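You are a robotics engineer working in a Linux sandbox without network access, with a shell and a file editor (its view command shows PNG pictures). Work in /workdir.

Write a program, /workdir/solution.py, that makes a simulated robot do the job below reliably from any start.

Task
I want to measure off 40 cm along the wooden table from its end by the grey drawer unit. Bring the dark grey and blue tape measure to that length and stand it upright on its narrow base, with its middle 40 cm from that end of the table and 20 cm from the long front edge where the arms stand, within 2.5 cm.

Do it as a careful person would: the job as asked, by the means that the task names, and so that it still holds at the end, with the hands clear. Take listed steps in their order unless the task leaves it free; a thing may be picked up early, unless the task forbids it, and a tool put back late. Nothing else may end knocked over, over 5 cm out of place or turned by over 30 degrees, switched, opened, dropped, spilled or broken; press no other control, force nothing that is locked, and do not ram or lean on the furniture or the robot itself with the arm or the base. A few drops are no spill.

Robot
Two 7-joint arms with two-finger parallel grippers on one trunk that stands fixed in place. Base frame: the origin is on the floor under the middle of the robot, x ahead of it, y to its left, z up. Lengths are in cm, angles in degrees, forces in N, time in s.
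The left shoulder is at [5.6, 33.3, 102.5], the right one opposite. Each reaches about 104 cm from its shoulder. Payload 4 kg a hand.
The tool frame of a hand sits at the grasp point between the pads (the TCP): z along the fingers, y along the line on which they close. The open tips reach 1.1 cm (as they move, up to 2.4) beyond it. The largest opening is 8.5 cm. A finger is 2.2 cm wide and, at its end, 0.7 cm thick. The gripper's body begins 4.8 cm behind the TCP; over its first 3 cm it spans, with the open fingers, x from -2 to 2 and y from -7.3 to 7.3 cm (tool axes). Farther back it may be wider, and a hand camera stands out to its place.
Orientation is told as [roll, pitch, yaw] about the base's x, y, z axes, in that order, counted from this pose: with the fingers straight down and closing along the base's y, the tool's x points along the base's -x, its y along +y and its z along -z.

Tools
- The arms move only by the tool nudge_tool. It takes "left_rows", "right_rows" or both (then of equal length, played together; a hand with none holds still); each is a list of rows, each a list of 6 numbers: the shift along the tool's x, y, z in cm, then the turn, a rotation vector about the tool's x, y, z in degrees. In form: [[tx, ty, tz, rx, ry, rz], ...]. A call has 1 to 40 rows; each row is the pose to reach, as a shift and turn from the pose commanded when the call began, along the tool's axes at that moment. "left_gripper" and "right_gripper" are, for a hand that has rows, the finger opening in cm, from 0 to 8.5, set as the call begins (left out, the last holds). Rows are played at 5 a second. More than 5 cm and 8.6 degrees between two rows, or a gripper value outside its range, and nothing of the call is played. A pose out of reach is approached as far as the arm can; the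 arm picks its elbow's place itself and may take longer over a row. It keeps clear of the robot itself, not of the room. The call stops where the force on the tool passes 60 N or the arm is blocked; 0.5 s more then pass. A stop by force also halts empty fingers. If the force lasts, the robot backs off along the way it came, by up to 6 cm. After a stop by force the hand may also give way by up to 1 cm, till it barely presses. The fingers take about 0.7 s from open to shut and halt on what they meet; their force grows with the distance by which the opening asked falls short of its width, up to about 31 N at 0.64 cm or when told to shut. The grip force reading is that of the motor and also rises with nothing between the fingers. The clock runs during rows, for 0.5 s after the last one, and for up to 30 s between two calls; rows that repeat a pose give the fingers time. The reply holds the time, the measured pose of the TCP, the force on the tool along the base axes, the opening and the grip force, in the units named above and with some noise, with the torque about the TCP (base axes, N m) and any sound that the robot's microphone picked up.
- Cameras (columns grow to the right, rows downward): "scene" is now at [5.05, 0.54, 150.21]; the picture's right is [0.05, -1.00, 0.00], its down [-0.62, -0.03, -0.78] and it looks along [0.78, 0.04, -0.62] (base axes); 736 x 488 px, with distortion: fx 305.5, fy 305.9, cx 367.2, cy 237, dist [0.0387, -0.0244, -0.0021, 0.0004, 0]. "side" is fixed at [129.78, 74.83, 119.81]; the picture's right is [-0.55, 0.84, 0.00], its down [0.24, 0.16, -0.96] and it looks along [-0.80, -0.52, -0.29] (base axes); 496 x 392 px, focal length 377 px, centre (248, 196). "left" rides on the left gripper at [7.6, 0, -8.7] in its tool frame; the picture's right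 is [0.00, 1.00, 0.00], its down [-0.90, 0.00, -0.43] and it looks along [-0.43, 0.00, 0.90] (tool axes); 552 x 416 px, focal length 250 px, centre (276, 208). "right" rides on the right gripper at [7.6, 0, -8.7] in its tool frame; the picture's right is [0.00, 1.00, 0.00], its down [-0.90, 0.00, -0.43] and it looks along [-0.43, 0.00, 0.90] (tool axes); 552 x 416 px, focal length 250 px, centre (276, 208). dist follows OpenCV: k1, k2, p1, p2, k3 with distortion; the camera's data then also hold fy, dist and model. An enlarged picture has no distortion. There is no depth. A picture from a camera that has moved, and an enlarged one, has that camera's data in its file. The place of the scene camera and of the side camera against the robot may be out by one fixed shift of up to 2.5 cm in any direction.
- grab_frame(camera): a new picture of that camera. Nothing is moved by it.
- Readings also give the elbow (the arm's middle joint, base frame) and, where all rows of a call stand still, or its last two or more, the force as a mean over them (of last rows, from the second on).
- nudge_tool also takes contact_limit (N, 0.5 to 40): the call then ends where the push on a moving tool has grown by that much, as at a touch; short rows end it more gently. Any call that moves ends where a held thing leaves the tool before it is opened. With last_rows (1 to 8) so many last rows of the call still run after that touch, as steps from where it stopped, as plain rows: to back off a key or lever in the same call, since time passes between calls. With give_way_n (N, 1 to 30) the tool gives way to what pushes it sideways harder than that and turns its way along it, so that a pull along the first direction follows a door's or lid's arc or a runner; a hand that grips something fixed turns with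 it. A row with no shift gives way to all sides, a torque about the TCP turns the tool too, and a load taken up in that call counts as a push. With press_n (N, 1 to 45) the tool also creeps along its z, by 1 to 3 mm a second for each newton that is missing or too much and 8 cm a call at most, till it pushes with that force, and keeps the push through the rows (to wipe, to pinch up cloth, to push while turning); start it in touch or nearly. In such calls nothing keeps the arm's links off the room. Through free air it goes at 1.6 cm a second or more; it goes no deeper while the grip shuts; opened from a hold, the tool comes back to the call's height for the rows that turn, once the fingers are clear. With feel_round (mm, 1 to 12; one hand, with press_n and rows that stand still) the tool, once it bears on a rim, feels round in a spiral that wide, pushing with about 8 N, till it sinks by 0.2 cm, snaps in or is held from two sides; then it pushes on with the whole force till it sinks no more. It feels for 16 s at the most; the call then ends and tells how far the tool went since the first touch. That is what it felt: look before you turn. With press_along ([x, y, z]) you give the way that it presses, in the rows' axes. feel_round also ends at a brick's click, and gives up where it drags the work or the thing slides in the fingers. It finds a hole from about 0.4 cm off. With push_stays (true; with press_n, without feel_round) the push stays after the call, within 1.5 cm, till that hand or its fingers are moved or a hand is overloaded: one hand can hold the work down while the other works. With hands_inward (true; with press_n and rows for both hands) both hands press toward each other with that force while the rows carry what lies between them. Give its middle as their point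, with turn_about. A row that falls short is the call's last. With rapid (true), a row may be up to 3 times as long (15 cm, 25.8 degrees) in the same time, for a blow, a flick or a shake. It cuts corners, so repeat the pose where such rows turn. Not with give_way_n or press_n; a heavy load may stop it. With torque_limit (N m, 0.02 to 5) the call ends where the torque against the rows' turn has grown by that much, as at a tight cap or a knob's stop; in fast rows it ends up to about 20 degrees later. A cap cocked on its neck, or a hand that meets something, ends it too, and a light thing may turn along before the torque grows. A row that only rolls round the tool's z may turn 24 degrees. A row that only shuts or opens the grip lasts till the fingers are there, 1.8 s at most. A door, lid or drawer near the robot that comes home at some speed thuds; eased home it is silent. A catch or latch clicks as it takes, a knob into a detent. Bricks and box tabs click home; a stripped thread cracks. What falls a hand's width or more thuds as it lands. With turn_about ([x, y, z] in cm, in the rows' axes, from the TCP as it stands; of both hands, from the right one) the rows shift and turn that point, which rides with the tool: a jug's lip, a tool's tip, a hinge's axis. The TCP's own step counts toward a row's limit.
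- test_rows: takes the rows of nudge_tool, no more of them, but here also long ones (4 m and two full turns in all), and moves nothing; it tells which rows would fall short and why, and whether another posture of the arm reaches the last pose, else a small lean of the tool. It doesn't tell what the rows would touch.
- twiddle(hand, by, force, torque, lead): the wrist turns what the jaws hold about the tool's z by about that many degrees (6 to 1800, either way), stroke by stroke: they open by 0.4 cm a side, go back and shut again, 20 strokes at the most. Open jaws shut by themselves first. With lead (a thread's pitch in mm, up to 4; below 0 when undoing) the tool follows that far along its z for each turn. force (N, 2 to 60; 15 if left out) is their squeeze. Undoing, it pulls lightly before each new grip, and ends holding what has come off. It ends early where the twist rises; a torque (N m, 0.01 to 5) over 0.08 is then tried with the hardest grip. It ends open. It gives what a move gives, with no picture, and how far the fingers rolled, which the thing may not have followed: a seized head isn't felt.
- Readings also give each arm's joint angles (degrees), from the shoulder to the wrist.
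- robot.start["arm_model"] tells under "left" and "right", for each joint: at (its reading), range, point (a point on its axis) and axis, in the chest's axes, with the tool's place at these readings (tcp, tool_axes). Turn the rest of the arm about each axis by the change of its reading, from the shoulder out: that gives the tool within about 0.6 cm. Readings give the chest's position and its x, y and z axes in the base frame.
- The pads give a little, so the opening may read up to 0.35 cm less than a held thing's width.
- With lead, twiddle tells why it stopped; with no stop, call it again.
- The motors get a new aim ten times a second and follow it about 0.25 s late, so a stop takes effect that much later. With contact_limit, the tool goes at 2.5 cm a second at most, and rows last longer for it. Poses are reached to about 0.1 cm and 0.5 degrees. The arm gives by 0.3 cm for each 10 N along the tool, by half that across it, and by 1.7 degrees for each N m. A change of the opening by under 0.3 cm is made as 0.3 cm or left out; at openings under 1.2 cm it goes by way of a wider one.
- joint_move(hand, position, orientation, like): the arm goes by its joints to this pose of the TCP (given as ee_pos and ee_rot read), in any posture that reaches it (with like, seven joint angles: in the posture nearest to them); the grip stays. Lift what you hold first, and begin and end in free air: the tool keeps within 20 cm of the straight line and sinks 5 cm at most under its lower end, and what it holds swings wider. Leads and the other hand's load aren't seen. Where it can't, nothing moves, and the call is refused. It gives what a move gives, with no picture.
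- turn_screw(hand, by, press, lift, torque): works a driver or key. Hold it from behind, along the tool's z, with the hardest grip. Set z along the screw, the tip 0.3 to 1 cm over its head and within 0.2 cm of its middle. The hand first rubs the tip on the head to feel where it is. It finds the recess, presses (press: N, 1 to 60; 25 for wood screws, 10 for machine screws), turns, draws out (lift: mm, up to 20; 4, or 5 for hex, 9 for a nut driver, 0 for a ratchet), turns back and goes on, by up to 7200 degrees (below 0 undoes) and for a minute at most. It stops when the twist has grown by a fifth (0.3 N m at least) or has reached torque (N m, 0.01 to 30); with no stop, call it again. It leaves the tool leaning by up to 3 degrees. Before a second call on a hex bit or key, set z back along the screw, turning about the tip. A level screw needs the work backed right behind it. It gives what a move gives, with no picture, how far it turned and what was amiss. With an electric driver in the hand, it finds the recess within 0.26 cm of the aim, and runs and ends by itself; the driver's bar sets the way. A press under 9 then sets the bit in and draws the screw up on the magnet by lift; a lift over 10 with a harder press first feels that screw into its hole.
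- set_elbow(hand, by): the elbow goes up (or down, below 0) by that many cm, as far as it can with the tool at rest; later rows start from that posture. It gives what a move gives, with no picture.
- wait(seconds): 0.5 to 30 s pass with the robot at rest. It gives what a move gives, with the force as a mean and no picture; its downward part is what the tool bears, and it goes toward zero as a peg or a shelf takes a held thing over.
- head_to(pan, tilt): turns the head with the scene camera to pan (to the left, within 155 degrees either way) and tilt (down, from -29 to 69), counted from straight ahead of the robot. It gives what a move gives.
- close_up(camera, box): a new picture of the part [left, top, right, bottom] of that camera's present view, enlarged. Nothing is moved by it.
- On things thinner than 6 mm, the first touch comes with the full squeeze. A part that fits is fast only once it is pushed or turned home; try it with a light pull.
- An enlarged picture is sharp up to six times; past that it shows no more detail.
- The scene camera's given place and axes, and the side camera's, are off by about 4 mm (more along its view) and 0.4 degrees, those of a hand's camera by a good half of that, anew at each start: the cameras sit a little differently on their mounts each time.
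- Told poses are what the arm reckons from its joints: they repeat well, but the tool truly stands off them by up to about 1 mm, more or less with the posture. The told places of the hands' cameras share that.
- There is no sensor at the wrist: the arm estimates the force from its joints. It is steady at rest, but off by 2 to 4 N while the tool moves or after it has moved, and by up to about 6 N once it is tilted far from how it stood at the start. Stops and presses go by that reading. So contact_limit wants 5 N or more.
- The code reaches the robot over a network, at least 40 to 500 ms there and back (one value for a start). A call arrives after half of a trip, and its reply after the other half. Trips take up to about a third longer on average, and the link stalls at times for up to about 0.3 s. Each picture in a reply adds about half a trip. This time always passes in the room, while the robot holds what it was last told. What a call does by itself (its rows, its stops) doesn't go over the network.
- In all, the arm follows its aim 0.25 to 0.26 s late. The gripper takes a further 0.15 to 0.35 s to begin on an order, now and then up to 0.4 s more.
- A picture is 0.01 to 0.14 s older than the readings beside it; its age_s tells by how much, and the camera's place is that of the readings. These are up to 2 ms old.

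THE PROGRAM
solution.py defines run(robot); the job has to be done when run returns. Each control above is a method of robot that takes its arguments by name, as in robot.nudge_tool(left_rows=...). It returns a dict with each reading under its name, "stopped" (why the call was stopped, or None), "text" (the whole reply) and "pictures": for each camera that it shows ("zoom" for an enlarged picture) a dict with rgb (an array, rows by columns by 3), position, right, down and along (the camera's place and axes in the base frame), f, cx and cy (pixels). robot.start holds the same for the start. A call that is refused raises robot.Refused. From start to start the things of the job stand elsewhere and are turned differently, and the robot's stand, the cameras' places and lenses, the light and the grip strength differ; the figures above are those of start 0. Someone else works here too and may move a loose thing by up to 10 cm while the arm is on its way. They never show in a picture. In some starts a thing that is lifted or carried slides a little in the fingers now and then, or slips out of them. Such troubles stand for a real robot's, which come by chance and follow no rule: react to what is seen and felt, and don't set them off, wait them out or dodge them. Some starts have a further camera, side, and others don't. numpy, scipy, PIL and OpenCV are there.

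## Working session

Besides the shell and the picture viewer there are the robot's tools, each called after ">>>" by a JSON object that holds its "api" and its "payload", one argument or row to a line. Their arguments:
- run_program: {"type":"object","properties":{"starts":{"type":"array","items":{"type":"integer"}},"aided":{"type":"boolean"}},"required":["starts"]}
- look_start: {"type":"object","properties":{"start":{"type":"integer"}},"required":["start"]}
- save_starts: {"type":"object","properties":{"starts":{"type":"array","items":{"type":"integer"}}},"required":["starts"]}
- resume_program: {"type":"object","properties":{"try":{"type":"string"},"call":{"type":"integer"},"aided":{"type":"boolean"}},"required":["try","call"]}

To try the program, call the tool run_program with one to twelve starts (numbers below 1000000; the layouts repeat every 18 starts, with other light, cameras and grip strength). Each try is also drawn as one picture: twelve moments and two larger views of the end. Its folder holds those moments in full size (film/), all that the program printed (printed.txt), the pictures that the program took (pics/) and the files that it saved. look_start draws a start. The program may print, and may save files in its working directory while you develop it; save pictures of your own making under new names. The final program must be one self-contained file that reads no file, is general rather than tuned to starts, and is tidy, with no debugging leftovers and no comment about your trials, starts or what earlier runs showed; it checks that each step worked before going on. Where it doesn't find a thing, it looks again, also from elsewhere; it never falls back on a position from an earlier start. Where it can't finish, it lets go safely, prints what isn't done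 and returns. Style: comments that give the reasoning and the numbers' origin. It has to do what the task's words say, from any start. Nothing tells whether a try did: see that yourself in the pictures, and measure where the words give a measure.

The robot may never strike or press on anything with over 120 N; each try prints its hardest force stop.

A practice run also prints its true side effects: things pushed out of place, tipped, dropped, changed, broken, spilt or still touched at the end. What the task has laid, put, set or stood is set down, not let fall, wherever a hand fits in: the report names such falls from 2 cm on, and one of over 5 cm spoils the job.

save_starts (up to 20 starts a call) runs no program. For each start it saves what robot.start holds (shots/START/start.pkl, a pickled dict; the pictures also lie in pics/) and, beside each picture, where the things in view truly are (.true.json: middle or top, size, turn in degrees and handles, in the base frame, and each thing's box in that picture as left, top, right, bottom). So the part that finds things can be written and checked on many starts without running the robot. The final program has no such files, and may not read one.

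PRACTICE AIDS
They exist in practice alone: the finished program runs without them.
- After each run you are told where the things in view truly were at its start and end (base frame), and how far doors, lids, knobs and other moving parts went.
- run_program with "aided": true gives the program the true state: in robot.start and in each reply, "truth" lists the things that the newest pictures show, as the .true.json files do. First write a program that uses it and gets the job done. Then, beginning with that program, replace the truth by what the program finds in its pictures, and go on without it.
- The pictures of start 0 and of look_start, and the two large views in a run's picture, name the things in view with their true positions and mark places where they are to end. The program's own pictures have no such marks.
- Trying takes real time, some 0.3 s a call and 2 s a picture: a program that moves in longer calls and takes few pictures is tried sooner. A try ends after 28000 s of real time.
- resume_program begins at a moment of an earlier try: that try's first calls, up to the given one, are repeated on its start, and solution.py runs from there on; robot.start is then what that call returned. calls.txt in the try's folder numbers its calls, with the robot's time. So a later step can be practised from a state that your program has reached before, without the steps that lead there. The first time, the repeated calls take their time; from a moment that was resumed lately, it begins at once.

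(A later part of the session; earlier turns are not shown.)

View /workdir/dev/m0.png

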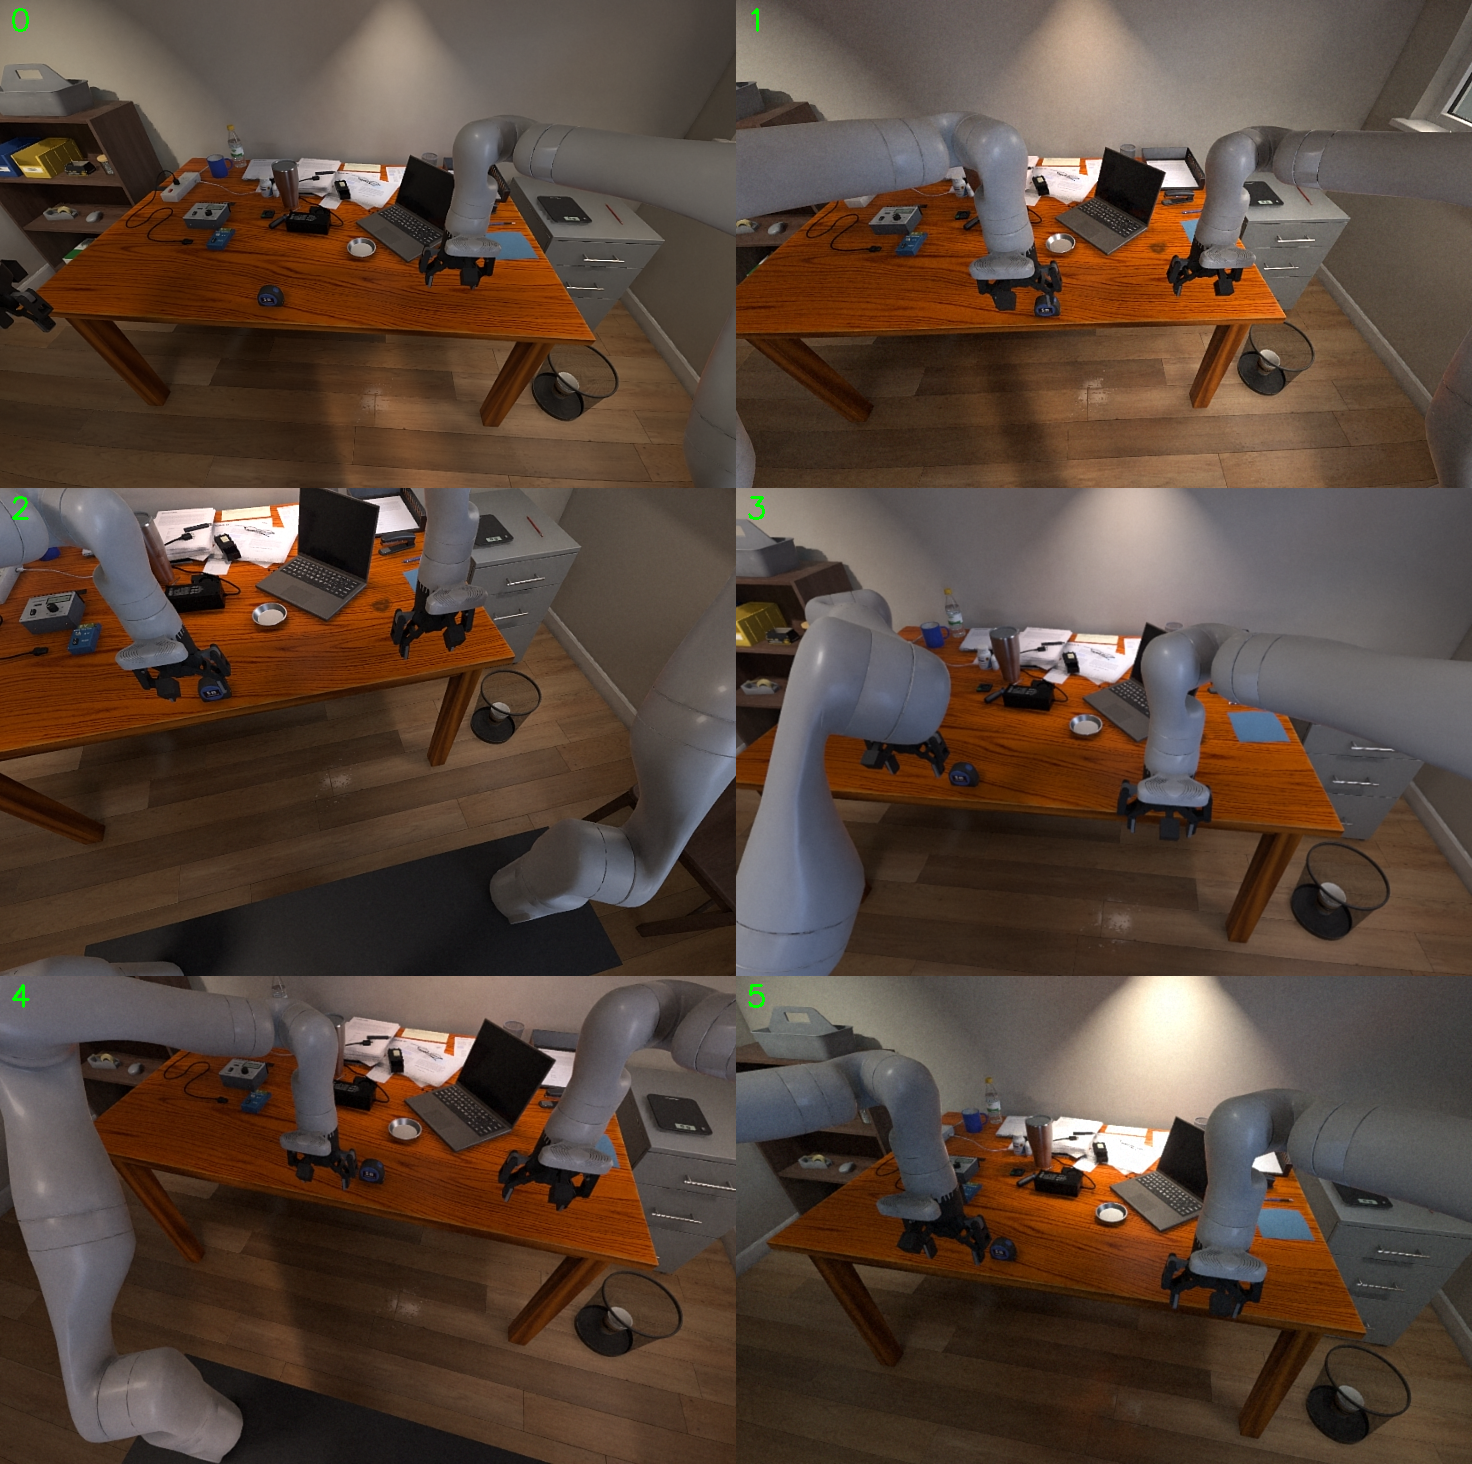

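View /workdir/dev/m1.png

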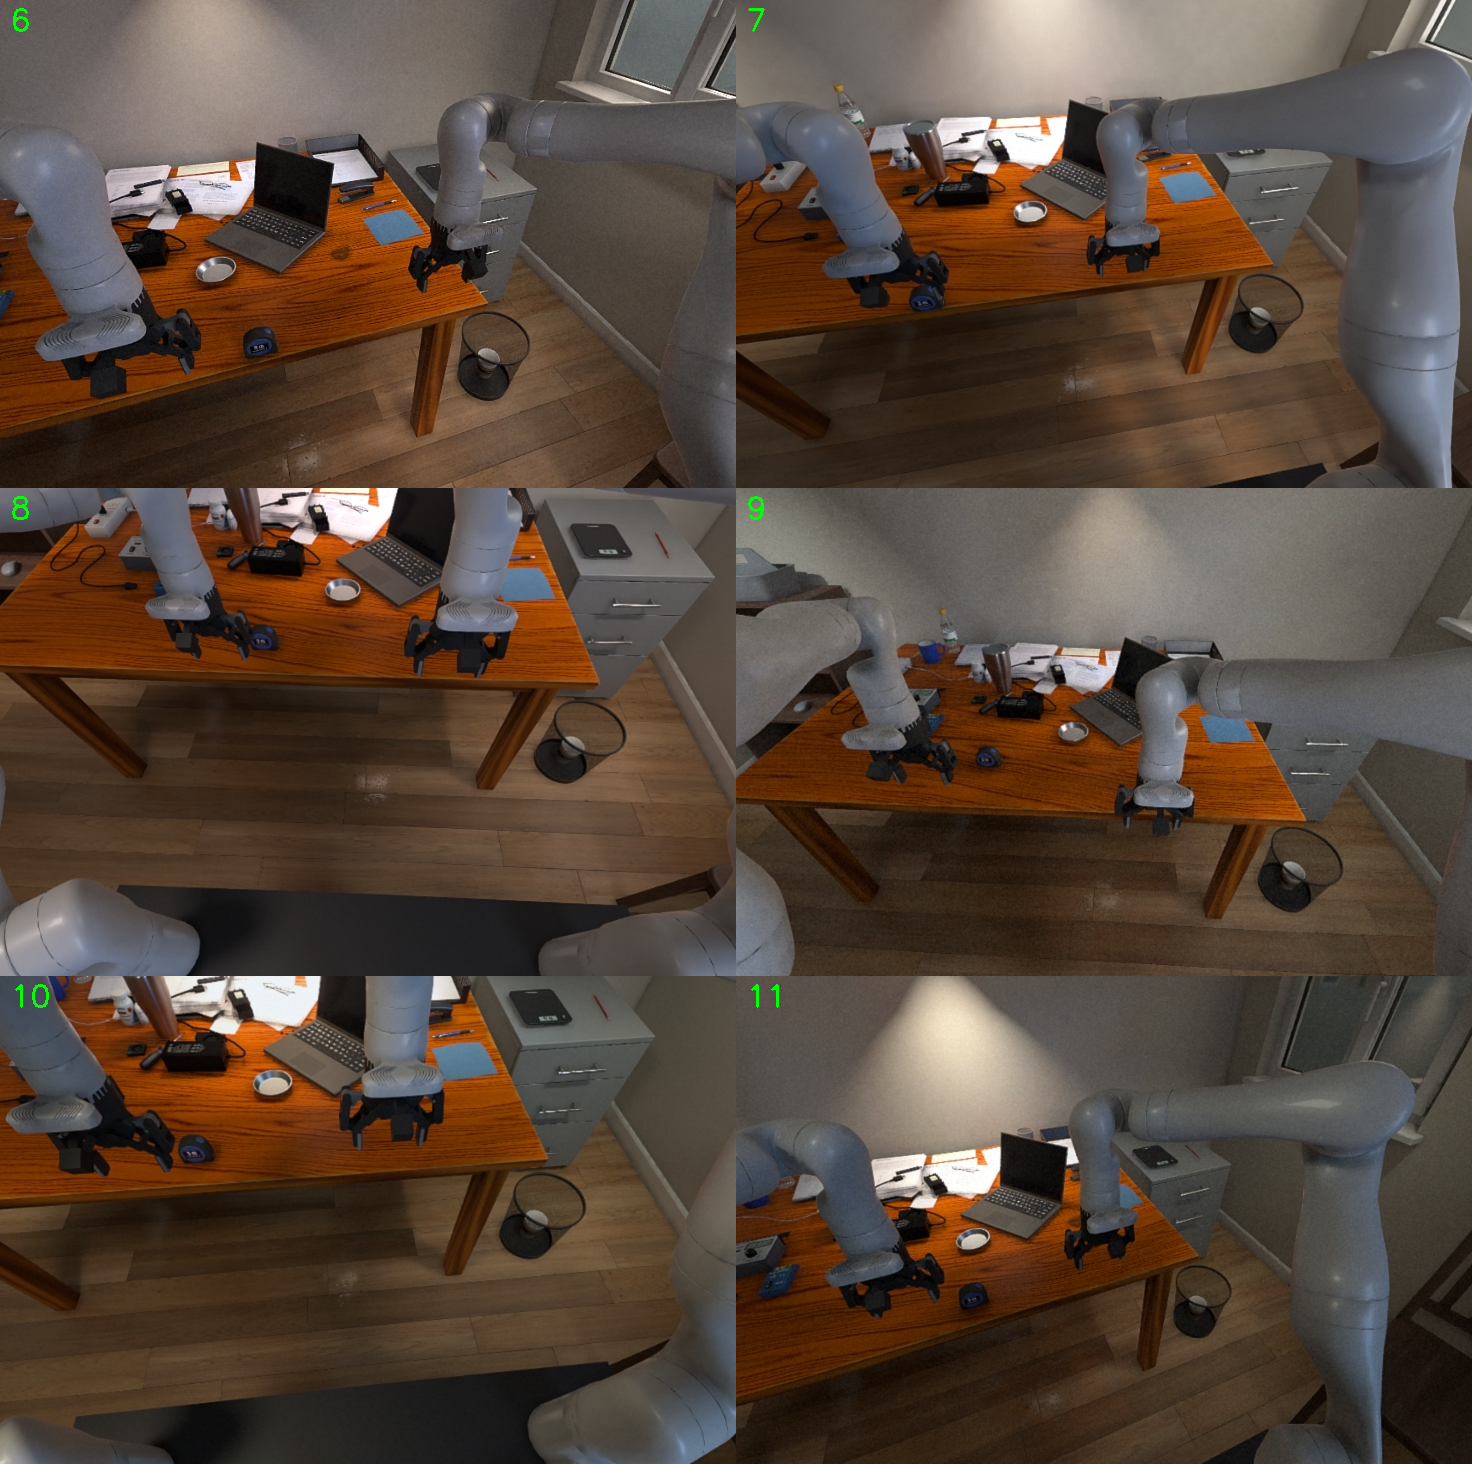

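View /workdir/dev/m2.png

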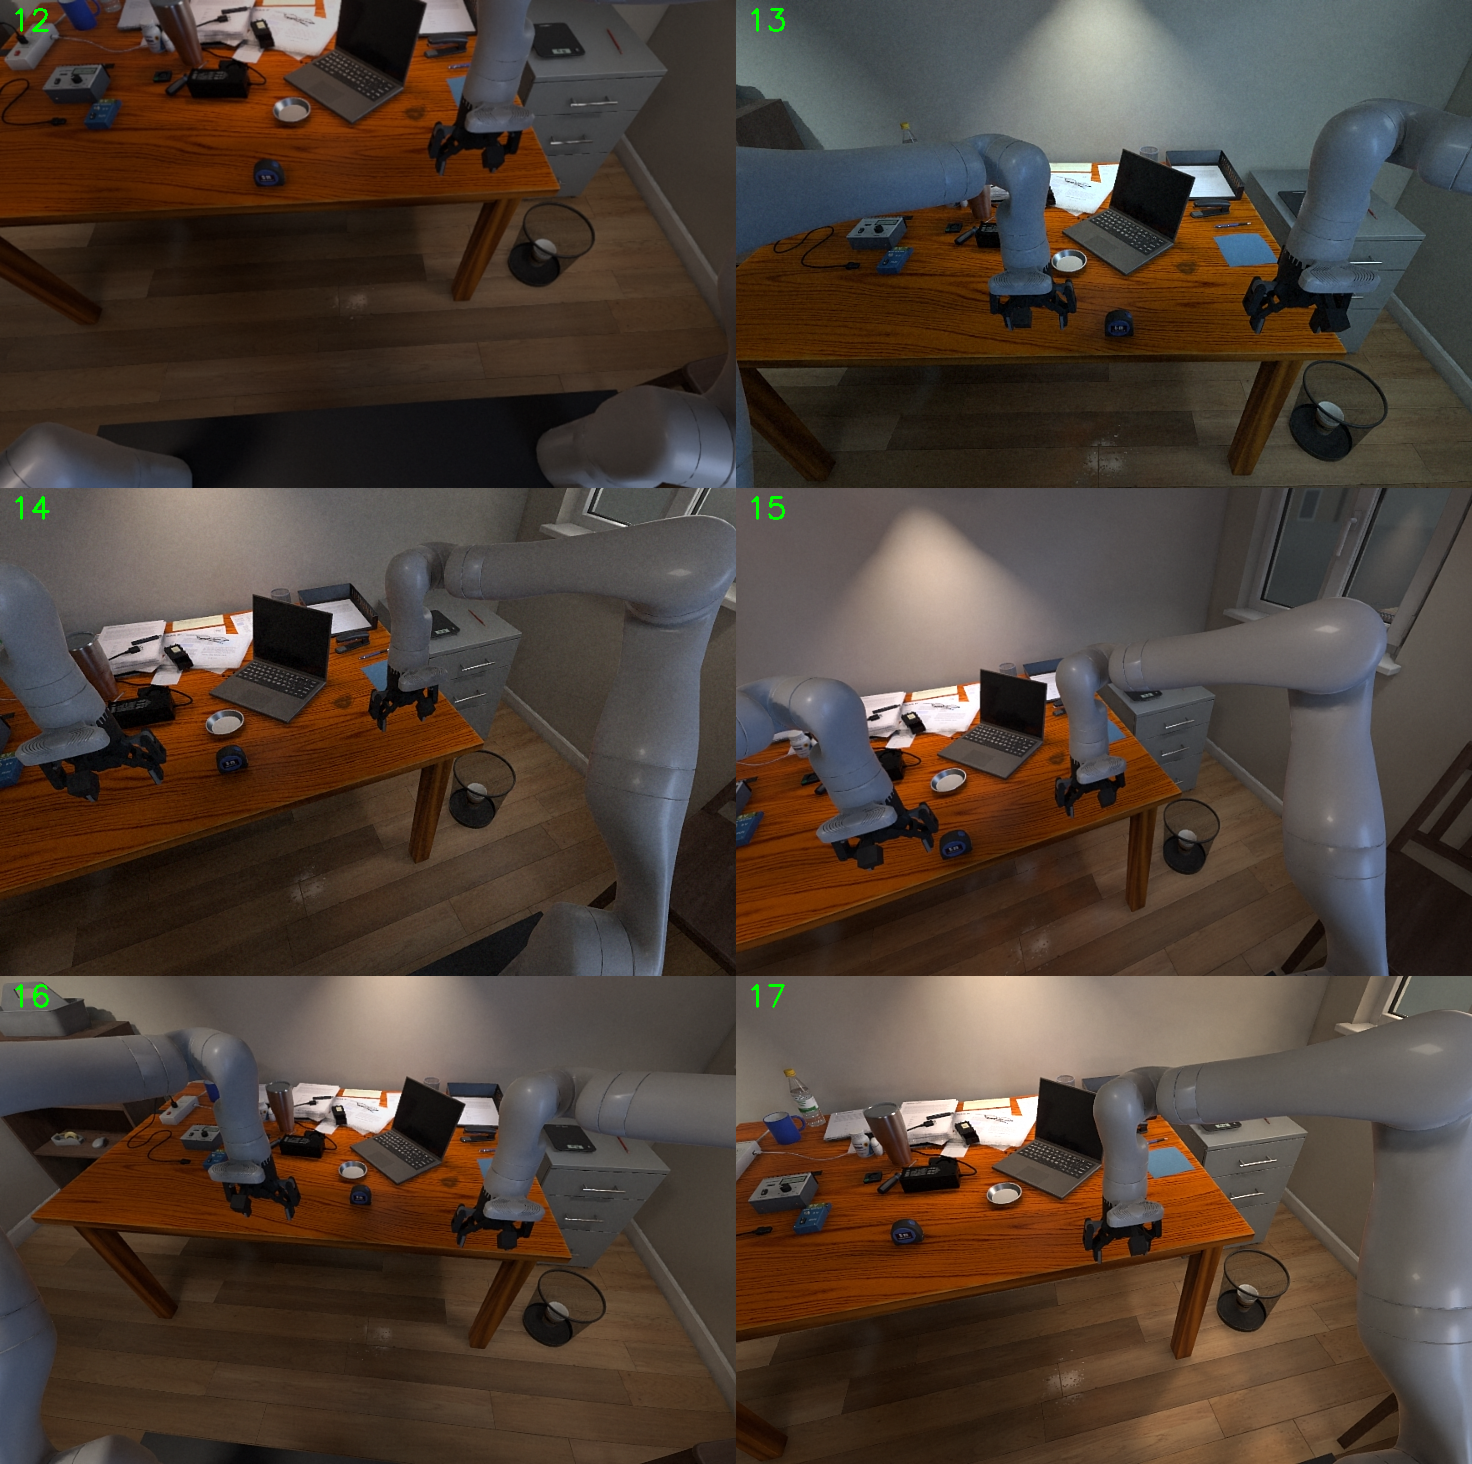

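```bash
cd /workdir; cat > dev/lib0.py <<'E'
import numpy as np, cv2, pickle
from scipy.spatial.transform import Rotation as Rot
R0=np.diag([-1.,1,-1])
def rpy2R(r): return Rot.from_euler('xyz',r,degrees=True).as_matrix()@R0
def R2rpy(R): return Rot.from_matrix(R@R0).as_euler('xyz',degrees=True)
def toolR(az,tilt):
    az,t=np.radians([az,tilt]); h=np.array([np.cos(az),np.sin(az),0]); up=np.array([0,0,1.])
    z=h*np.sin(t)-up*np.cos(t); x=h*np.cos(t)+up*np.sin(t)
    return np.c_[x,np.cross(z,x),z]
class B:
    def __init__(s,robot): s.r=robot; s.last=robot.start; s.log=[]
    def pose(s,h): return np.array(s.last[h+'_ee_pos']),rpy2R(s.last[h+'_ee_rot'])
    def rows(s,h,p,R,step=4,ang=8):
        p0,Ra=s.pose(h); d=Ra.T@(np.array(p)-p0); w=Rot.from_matrix(Ra.T@R).as_rotvec(degrees=True)
        n=int(max(1,np.ceil(np.linalg.norm(d)/step),np.ceil(np.linalg.norm(w)/ang)))
        return [list(map(float,np.r_[d,w]*k/n)) for k in range(1,n+1)]
    def go(s,h,p,R,step=4,**k):
        s.last=s.r.nudge_tool(**{h+'_rows':s.rows(h,p,R,step)},**k)
        q,Q=s.pose(h)
        print('go',h,np.round(p,1),'err',np.round(q-p,2),round(np.degrees(Rot.from_matrix(Q.T@R).magnitude()),2),s.last['stopped'],s.last[h+'_joint angles'],s.last[h+'_elbow'],list(s.last.get('pictures',{})),s.last['time'])
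        return s.last
    def keep(s,r,tag):
        s.log.append((tag,r))
    def save(s): pickle.dump(s.log,open('log.pkl','wb'))
E
cat dev/lib0.py > solution.py; cat >> solution.py <<'E'
def proj(c,P):
    d=np.array(P)-c['position']; z=d@c['along']
    return np.array([c['cx']+c['f']*(d@c['right'])/z,c['cy']+c['f']*(d@c['down'])/z])
def run(robot):
    b=B(robot)
    T=np.array([t for t in robot.start['truth'] if t['name']=='tape measure'][0]['centre'])
    print(robot.start['truth'])
    r=robot.joint_move(hand='left',position=[50,40,100],orientation=list(map(float,R2rpy(toolR(0,45)))))
    print(r['text']); b.last=r
    for az,tilt,dist,up in [(0,45,12,0),(0,75,14,2),(-45,60,12,0),(-90,60,12,0),(45,60,12,0),(0,20,12,0),(-90,20,12,0)]:
        R=toolR(az,tilt); p=T-R[:,2]*dist+[0,0,up]
        print(robot.test_rows(left_rows=b.rows('left',p,R))['text'])
        r=b.go('left',p,R)
        if az==0 and tilt==45: print(r['text'], r.keys())
        g=robot.grab_frame(camera='left'); b.keep(g,'left')
        u,v=proj(g['pictures']['left'],T)
        z=robot.close_up(camera='left',box=[int(u-70),int(v-60),int(u+70),int(v+60)]); b.keep(z,'zoom')
        print(z['text'],z.get('truth'))
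    u,v=proj(robot.start['pictures']['side'],T)
    z=robot.close_up(camera='side',box=[int(u-35),int(v-30),int(u+35),int(v+30)]); b.keep(z,'zoom')
    b.save()
E
```

```text
(no output)
```

>>> {"api": "run_program", "payload": {
  "starts": [0],
  "aided": true
}}

```text
start 0: the program ran to its end; ended at 27 s after 30 calls; force stops 0; side effects: none; picture: runs/002_start0/film.png
truly, at the start (base frame, cm): tape measure middle [65.2, 32.0, 79.3], turned -90.0 degrees; table front top [71.5, 23.0, 76.0], turned -90.0 degrees
truly, at the end (base frame, cm): tape measure middle [65.2, 32.0, 79.3], turned -90.0 degrees; table front top [71.5, 23.0, 76.0], turned -90.0 degrees; fan tester middle [94.1, 60.0, 77.6], turned -90.0 degrees; parts dish middle [91.5, 6.0, 77.0], turned -90.0 degrees; base cover middle [104.1, 28.1, 80.0], turned -94.0 degrees; power brick middle [104.1, 27.5, 78.0], turned -94.0 degrees
truly, parts that move: fan tester switch turns from -9 (shut) to 9 (open) degrees: -9 at the start, -9 to -9 on the way, -9 at the end
.4
3.47 times; it has an f, cx and cy of its own [{'name': 'tape measure', 'centre': [65.2, 32.0, 79.3], 'size': [7.2, 3.2, 6.7], 'yaw': -90.0, 'tilt': 1, 'foot_top_z': [76.0, 82.7]}, {'name': 'table front', 'top': [71.5, 23.0, 76.0], 'size': [120.0, 23.0], 'yaw': -90.0}, {'name': 'parts dish', 'centre': [91.5, 6.0, 77.0], 'size': [10.8, 10.5, 2.1], 'yaw': -90.0, 'tilt': 0, 'foot_top_z': [76.0, 78.1]}]
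every row is in reach
go left [61.1 32.  90.6] err [ 0.05  0.03 -0.12] 0.19 None [136.3, -70.5, 81.9, 102.3, -93.3, -83.4, 119.0] [35.31, 59.5, 117.1] [] 24.1
3.47 times; it has an f, cx and cy of its own [{'name': 'tape measure', 'centre': [65.2, 32.0, 79.3], 'size': [7.2, 3.2, 6.7], 'yaw': -90.0, 'tilt': 1, 'foot_top_z': [76.0, 82.7]}, {'name': 'table front', 'top': [71.5, 23.0, 76.0], 'size': [120.0, 23.0], 'yaw': -90.0}, {'name': 'parts dish', 'centre': [91.5, 6.0, 77.0], 'size': [10.8, 10.5, 2.1], 'yaw': -90.0, 'tilt': 0, 'foot_top_z': [76.0, 78.1]}, {'name': 'base cover', 'centre': [104.1, 28.1, 80.0], 'size': [16.8, 7.2, 2.4], 'yaw': -94.0, 'tilt': 0, 'foot_top_z': [78.8, 81.2]}, {'name': 'fan tester', 'centre': [94.1, 60.0, 77.6], 'size': [6.0, 11.6, 3.2], 'yaw': -90.0, 'tilt': 0, 'foot_top_z': [76.0, 79.1]}, {'name': 'power brick', 'centre': [104.1, 27.5, 78.0], 'size': [18.0, 7.2, 4.0], 'yaw': -94.0, 'tilt': 0, 'foot_top_z': [76.0, 79.9]}]
left hand would fall short: row 7, 8, 9, 10, 11, 12 (row 7: joint 7 at its end (1 is at the shoulder); short by 0.6 cm and 10.0 degrees; another posture of the arm reaches the last pose)
go left [65.2 36.1 90.6] err [-2.18 -2.03 -0.06] 47.47 None [134.3, -85.5, 66.2, 91.1, -93.8, -93.5, 175.4] [35.9, 62.29, 106.42] [] 26.5
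3.47 times; it has an f, cx and cy of its own [{'name': 'tape measure', 'centre': [65.2, 32.0, 79.3], 'size': [7.2, 3.2, 6.7], 'yaw': -90.0, 'tilt': 1, 'foot_top_z': [76.0, 82.7]}, {'name': 'table front', 'top': [71.5, 23.0, 76.0], 'size': [120.0, 23.0], 'yaw': -90.0}, {'name': 'fan tester', 'centre': [94.1, 60.0, 77.6], 'size': [6.0, 11.6, 3.2], 'yaw': -90.0, 'tilt': 0, 'foot_top_z': [76.0, 79.1]}, {'name': 'parts dish', 'centre': [91.5, 6.0, 77.0], 'size': [10.8, 10.5, 2.1], 'yaw': -90.0, 'tilt': 0, 'foot_top_z': [76.0, 78.1]}, {'name': 'base cover', 'centre': [104.1, 28.1, 80.0], 'size': [16.8, 7.2, 2.4], 'yaw': -94.0, 'tilt': 0, 'foot_top_z': [78.8, 81.2]}, {'name': 'power brick', 'centre': [104.1, 27.5, 78.0], 'size': [18.0, 7.2, 4.0], 'yaw': -94.0, 'tilt': 0, 'foot_top_z': [76.0, 79.9]}]
```

```bash
cd /workdir; ls runs/002_start0 runs/002_start0/pics; cut -c1-260 runs/002_start0/printed.txt | grep -v times; python3 - <<'E'
import pickle,cv2,numpy as np
L=pickle.load(open('runs/002_start0/log.pkl','rb'))
ims=[r['pictures']['zoom']['rgb'][:,:,::-1] for t,r in L if t=='zoom']
print([i.shape for i in ims], {k:v for k,v in L[1][1]['pictures']['zoom'].items() if k!='rgb'}, L[1][1].keys())
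ims=[cv2.resize(i,(485,416)) for i in ims]
cv2.imwrite('dev/a.png',np.vstack([np.hstack(ims[:4]),np.hstack(ims[4:8])]))
E
```

```text
runs/002_start0:
calls.txt
film
film.png
log.pkl
pics
printed.txt
solution.py

runs/002_start0/pics:
000_left.json
000_left.png
000_right.json
000_right.png
000_scene.json
000_scene.png
000_side.json
000_side.png
005_left.json
005_left.png
006_zoom.json
006_zoom.png
009_left.json
009_left.png
010_zoom.json
010_zoom.png
014_left.json
014_left.png
015_zoom.json
015_zoom.png
018_left.json
018_left.png
019_zoom.json
019_zoom.png
023_left.json
023_left.png
024_zoom.json
024_zoom.png
027_left.json
027_left.png
028_zoom.json
028_zoom.png
032_left.json
032_left.png
033_zoom.json
033_zoom.png
034_zoom.json
034_zoom.png
[{'name': 'tape measure', 'centre': [65.2, 32.0, 79.3], 'size': [7.2, 3.2, 6.7], 'yaw': -90.0, 'tilt': 1, 'foot_top_z': [76.0, 82.7]}, {'name': 'table front', 'top': [71.5, 23.0, 76.0], 'size': [120.0, 23.0], 'yaw': -90.0}]
time: 7.0
left_ee_pos: [50.03, 39.96, 100.03]
left_ee_rot: [0.0, 44.9, -179.9]
left_force: [0.7, 1.9, -0.1]
left_wrist_torque: [-0.31, 0.05, -0.32]
left_finger_gap: 8.51
left_gripper_force: 0.1
left_joint angles: [78.6, -11.1, 89.7, 135.7, 30.3, 0.6, -14.7]
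left_elbow: [5.7, 40.62, 143.89]
right_ee_pos: [51.85, -16.16, 102.67]
right_ee_rot: [0.0, 0.1, -0.1]
right_force: [-0.7, 0.0, -1.7]
right_wrist_torque: [-0.06, -0.05, 0.21]
right_finger_gap: 8.51
right_gripper_force: 0.0
right_joint angles: [-2.7, 30.6, -39.0, 75.8, 19.0, 80.0, 144.4]
right_elbow: [27.0, -34.69, 138.9]
chest position: [0.0, -0.0, 102.48]
chest axes: [[1.0, 0.0, 0.0], [0.0, 1.0, 0.0], [0.0, 0.0, 1.0]]
head pan, tilt: [2.9, 38.4]
every row is in reach
go left [56.7 32.  87.8] err [-0.03  0.06 -0.07] 0.14 None [154.2, -31.4, 149.3, 136.2, -22.4, -32.1, 29.6] [26.29, 40.88, 138.6] [] 9.5
time: 9.5
left_ee_pos: [56.68, 32.06, 87.72]
left_ee_rot: [-0.1, 44.9, -180.0]
left_force: [1.4, 1.6, -1.4]
left_wrist_torque: [-0.22, -0.03, -0.16]
left_finger_gap: 8.51
left_gripper_force: 0.0
left_joint angles: [154.2, -31.4, 149.3, 136.2, -22.4, -32.1, 29.6]
left_elbow: [26.29, 40.88, 138.6]
right_ee_pos: [51.86, -16.17, 102.68]
right_ee_rot: [0.0, 0.0, -0.1]
right_force: [-1.4, 1.8, -1.7]
right_wrist_torque: [-0.4, -0.4, 0.17]
right_finger_gap: 8.51
right_gripper_force: 0.0
right_joint angles: [-2.8, 30.6, -39.0, 75.9, 19.0, 80.0, 144.4]
right_elbow: [27.0, -34.69, 138.9]
left joints allow a turn about the tool's z of: [170.0, -280.0]
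chest position: [0.0, -0.0, 102.48]
chest axes: [[1.0, -0.0001, 0.0], [0.0001, 1.0, 0.0], [0.0, 0.0, 1.0]]
head pan, tilt: [2.9, 38.4] dict_keys(['stopped', 'text', 'time', 'left_ee_pos', 'left_ee_rot', 'left_force', 'left_wrist_torque', 'left_finger_gap', 'left_gripper_force', 'left_joint angles', 'left_elbow', 'right_ee_pos', 'right_ee_rot', 'right_force', 'right
left hand would fall short: row 2, 3, 4 (row 2: joint 4 at its end (1 is at the shoulder); short by 1.4 cm and 7.0 degrees; no clear posture reaches the last pose from here; it does with the tool turned by [8.0, 0.0, 29.0] degrees about the base axes)
go left [51.7 32.  84.9] err [3.68 0.   2.08] 22.1 None [157.7, -38.1, 154.0, 144.9, -10.3, -54.1, 19.3] [30.5, 41.18, 135.82] [] 11.0
every row is in reach
go left [57.9 39.3 85.3] err [0.05 0.06 0.09] 0.29 None [96.9, -86.6, 99.5, 114.4, 59.4, 23.6, 36.4] [12.3, 74.48, 105.6] [] 14.0
every row is in reach
go left [65.2 42.4 85.3] err [-0.04 -0.02 -0.03] 0.32 None [130.4, -91.2, 95.1, 40.4, 27.3, 96.0, 98.4] [34.2, 64.31, 102.21] [] 16.2
left hand would fall short: row 17 (row 17: joint 1, 6 at its end (1 is at the shoulder); short by 0.6 cm and 4.0 degrees; another posture of the arm reaches the last pose)
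go left [57.9 24.7 85.3] err [ 0.25  0.51 -0.08] 4.05 None [175.4, -75.8, 111.4, 115.8, -63.9, -117.4, 32.4] [46.61, 34.79, 113.4] [] 21.4
every row is in reach
go left [61.1 32.  90.6] err [ 0.05  0.03 -0.12] 0.19 None [136.3, -70.5, 81.9, 102.3, -93.3, -83.4, 119.0] [35.31, 59.5, 117.1] [] 24.1
left hand would fall short: row 7, 8, 9, 10, 11, 12 (row 7: joint 7 at its end (1 is at the shoulder); short by 0.6 cm and 10.0 degrees; another posture of the arm reaches the last pose)
go left [65.2 36.1 90.6] err [-2.18 -2.03 -0.06] 47.47 None [134.3, -85.5, 66.2, 91.1, -93.8, -93.5, 175.4] [35.9, 62.29, 106.42] [] 26.5
[(416, 552, 3), (416, 552, 3), (416, 552, 3), (416, 552, 3), (416, 552, 3), (416, 552, 3), (416, 552, 3), (392, 496, 3)] {'position': array([55.89, 32.06, 99.25]), 'right': array([ 1.7e-03, -1.0e+00,  9.0e-04]), 'down': array([-0.9428, -0.0018, -0.3333]), 'along': array([ 3.333e-01, -2.000e-04, -9.428e-01]), 'f': 867.9, 'cx': 276.0, 'cy': 294.7, 'age_s': 0.044} dict_keys(['stopped', 'text', '3.47 times; it has an f, cx and cy of its own', 'truth', 'pictures'])
```

View /workdir/dev/a.png

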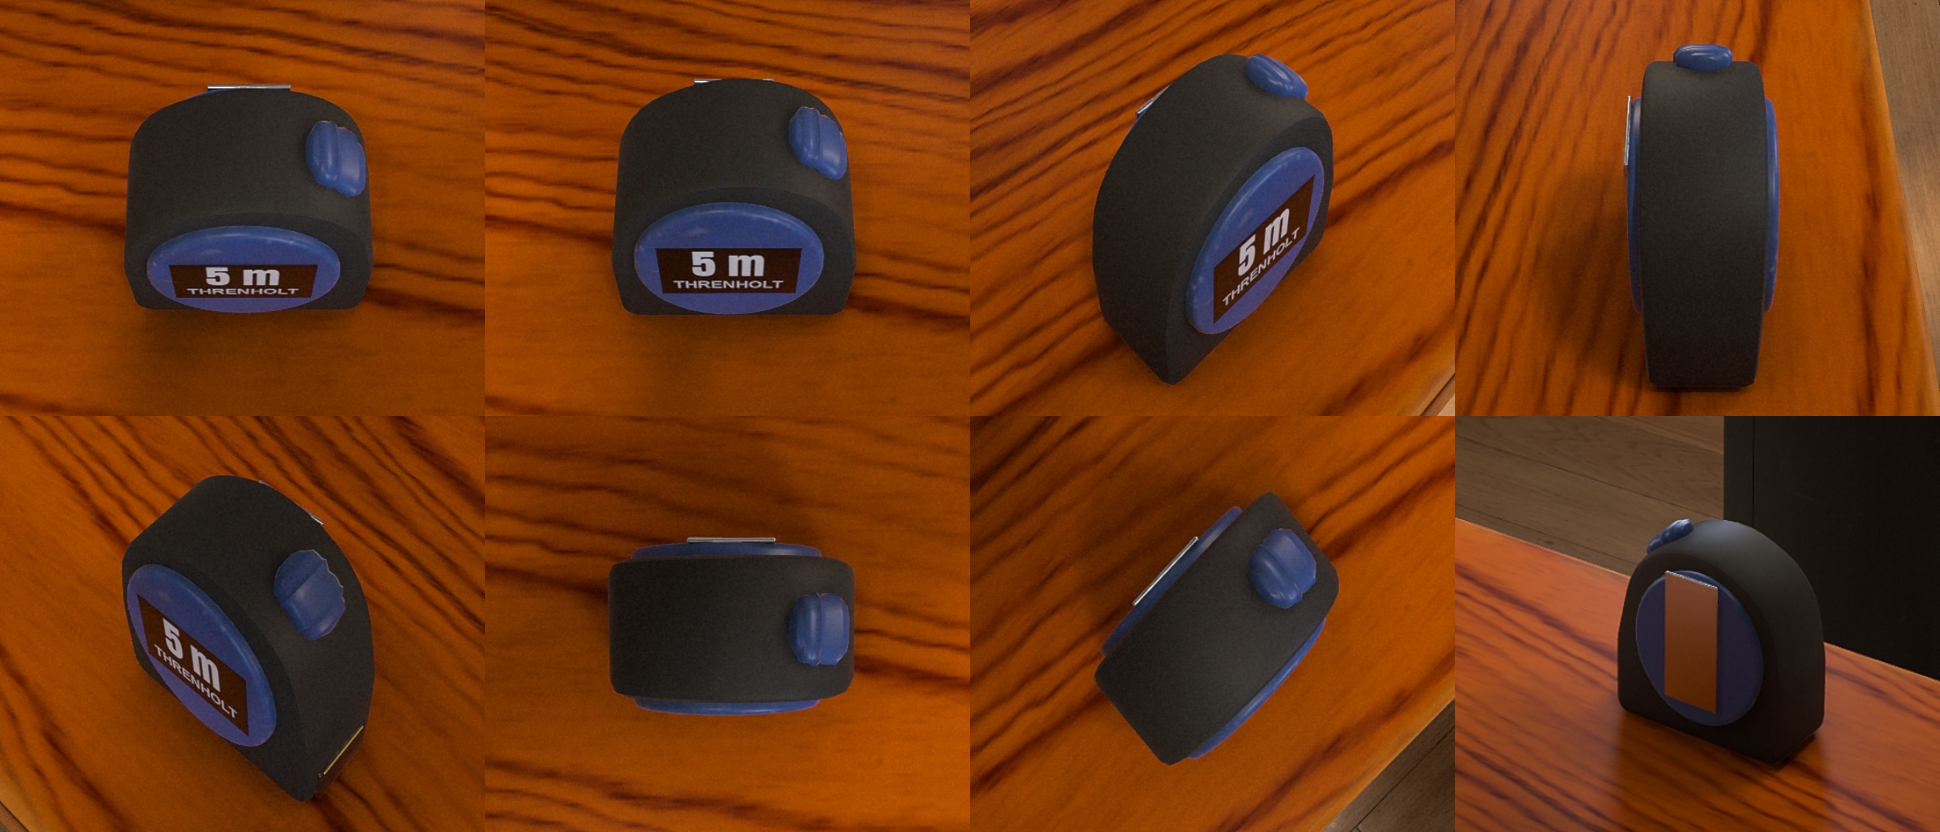

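```bash
cd /workdir; cat > dev/shape.py <<'E'
import pickle,cv2,numpy as np
from scipy.optimize import minimize
from scipy.spatial.transform import Rotation as Rot
L=pickle.load(open('runs/002_start0/log.pkl','rb'))
cams=[r['pictures']['zoom'] for t,r in L if t=='zoom']
def proj(c,P):
    d=P-c['position']; z=d@c['along']
    return np.stack([c['cx']+c['f']*(d@c['right'])/z,c['cy']+c['f']*(d@c['down'])/z],-1)
T=np.array([65.2,32,79.35]); Rm=Rot.from_euler('z',-90,degrees=True).as_matrix()
def ortho(c,axis,val,s=50):
    g=np.arange(-4.5,4.5,1/s); A,B=np.meshgrid(g,-g)
    P={1:np.stack([A,0*A+val,B],-1),2:np.stack([A,B,0*A+val],-1),0:np.stack([0*A+val,A,B],-1)}[axis]
    uv=proj(c,P@Rm.T+T).astype(np.float32)
    im=cv2.remap(c['rgb'][:,:,::-1],uv[...,0],uv[...,1],cv2.INTER_LINEAR)
    im=(255*(im/255.)**.6).astype(np.uint8)
    for k in range(-4,5):
        u=int((k+4.5)*s); cv2.line(im,(u,0),(u,999),(0,255,0) if k else (0,255,255),1); cv2.line(im,(0,u),(999,u),(0,255,0) if k else (0,255,255),1)
    return im
ims=[ortho(cams[1],1,-1.6),ortho(cams[2],1,-1.6),ortho(cams[4],1,-1.6),ortho(cams[5],2,0.3),ortho(cams[3],2,0.5),ortho(cams[7],1,1.6)]
cv2.imwrite('dev/a.png',np.vstack([np.hstack(ims[:3]),np.hstack(ims[3:])]))
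E
python3 dev/shape.py
```

```text
(no output)
```

View /workdir/dev/a.png

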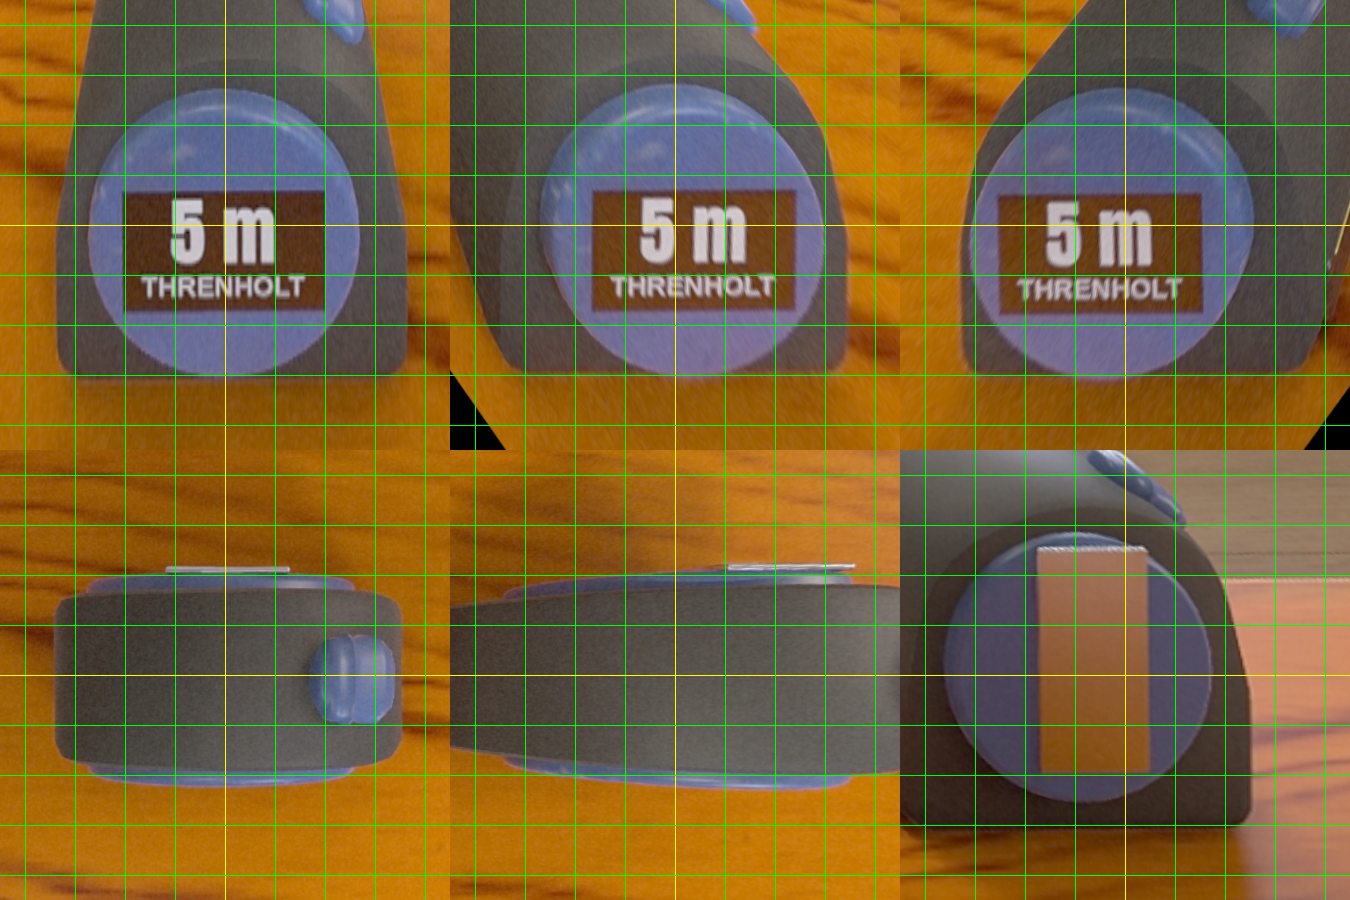

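```bash
cd /workdir; cat > dev/col.py <<'E'
import pickle,cv2,numpy as np,json
ims=[]
for i in range(18):
    d=pickle.load(open(f'shots/{i}/start.pkl','rb'))
    for h in ['left','right']:
        im=d['pictures'][h]['rgb']
        g=np.r_[im[385:410,225:330].reshape(-1,3)].astype(float)
        f=np.r_[im[265:300,160:178].reshape(-1,3),im[265:300,375:392].reshape(-1,3)].astype(float)
        print(i,h[0],'palm',g.mean(0).round(),'pad',f.mean(0).round(),end=' | ')
    im=d['pictures']['scene']['rgb'].astype(float); s=(im[...,0]-im[...,2])/(im[...,0]+im[...,2]+8)
    m=(s<0.25)&(im.sum(2)>150)
    print('scene neutral',np.median(im[m],0),'wood',np.median(im[s>.65],0))
    ims.append(cv2.resize(d['pictures']['left']['rgb'][:,:,::-1],None,fx=.55,fy=.55,interpolation=cv2.INTER_AREA))
cv2.imwrite('dev/a.png',np.vstack([np.hstack(ims[k:k+6]) for k in (0,6,12)]))
E
python3 dev/col.py
```

```text
0 l palm [20. 16. 13.] pad [31. 23. 19.] | 0 r palm [20. 17. 17.] pad [34. 24. 21.] | scene neutral [98. 90. 83.] wood [95. 40.  3.]
1 l palm [40. 32. 29.] pad [36. 28. 25.] | 1 r palm [19. 19. 19.] pad [42. 34. 31.] | scene neutral [105.  98.  95.] wood [113.  47.   3.]
2 l palm [22. 24. 29.] pad [30. 24. 23.] | 2 r palm [25. 20. 19.] pad [35. 28. 27.] | scene neutral [91. 82. 79.] wood [105.  44.   4.]
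3 l palm [17. 17. 20.] pad [24. 19. 18.] | 3 r palm [40. 33. 33.] pad [33. 32. 35.] | scene neutral [103.  99. 104.] wood [101.  44.   3.]
4 l palm [23. 22. 24.] pad [37. 29. 27.] | 4 r palm [39. 31. 29.] pad [31. 23. 20.] | scene neutral [99. 93. 95.] wood [89. 35.  2.]
5 l palm [75. 41. 20.] pad [31. 20. 16.] | 5 r palm [26. 28. 33.] pad [34. 27. 25.] | scene neutral [89. 87. 85.] wood [92. 40.  3.]
6 l palm [31. 30. 34.] pad [50. 45. 47.] | 6 r palm [23. 19. 20.] pad [35. 22. 19.] | scene neutral [101.  96.  94.] wood [109.  47.   3.]
7 l palm [131.  69.  22.] pad [34. 29. 29.] | 7 r palm [22. 21. 22.] pad [40. 31. 28.] | scene neutral [103. 102. 104.] wood [100.  44.   3.]
8 l palm [30. 30. 34.] pad [40. 31. 29.] | 8 r palm [30. 31. 35.] pad [34. 27. 25.] | scene neutral [95. 88. 87.] wood [105.  45.   4.]
9 l palm [48. 31. 20.] pad [43. 36. 33.] | 9 r palm [39. 41. 43.] pad [49. 45. 44.] | scene neutral [102.  99.  97.] wood [97. 43.  3.]
10 l palm [48. 32. 22.] pad [37. 28. 24.] | 10 r palm [27. 30. 35.] pad [38. 30. 28.] | scene neutral [81. 78. 75.] wood [112.  48.   4.]
11 l palm [23. 22. 25.] pad [33. 23. 21.] | 11 r palm [21. 22. 24.] pad [37. 28. 25.] | scene neutral [83. 80. 76.] wood [83. 36.  2.]
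12 l palm [48. 25. 13.] pad [33. 24. 22.] | 12 r palm [43. 32. 26.] pad [37. 27. 25.] | scene neutral [68. 65. 66.] wood [82. 33.  2.]
13 l palm [32. 30. 36.] pad [46. 31. 29.] | 13 r palm [22. 22. 25.] pad [40. 34. 35.] | scene neutral [75. 86. 94.] wood [73. 37.  2.]
14 l palm [32. 33. 37.] pad [46. 38. 37.] | 14 r palm [64. 40. 26.] pad [30. 21. 18.] | scene neutral [84. 83. 83.] wood [84. 36.  2.]
15 l palm [23. 23. 27.] pad [28. 18. 17.] | 15 r palm [17. 16. 18.] pad [31. 23. 22.] | scene neutral [89. 84. 85.] wood [101.  43.   3.]
16 l palm [131.  71.  34.] pad [31. 20. 17.] | 16 r palm [104.  54.  22.] pad [38. 29. 27.] | scene neutral [83. 78. 80.] wood [87. 36.  3.]
17 l palm [16. 15. 13.] pad [29. 25. 22.] | 17 r palm [50. 29. 15.] pad [31. 22. 18.] | scene neutral [106. 100.  95.] wood [105.  44.   3.]
```

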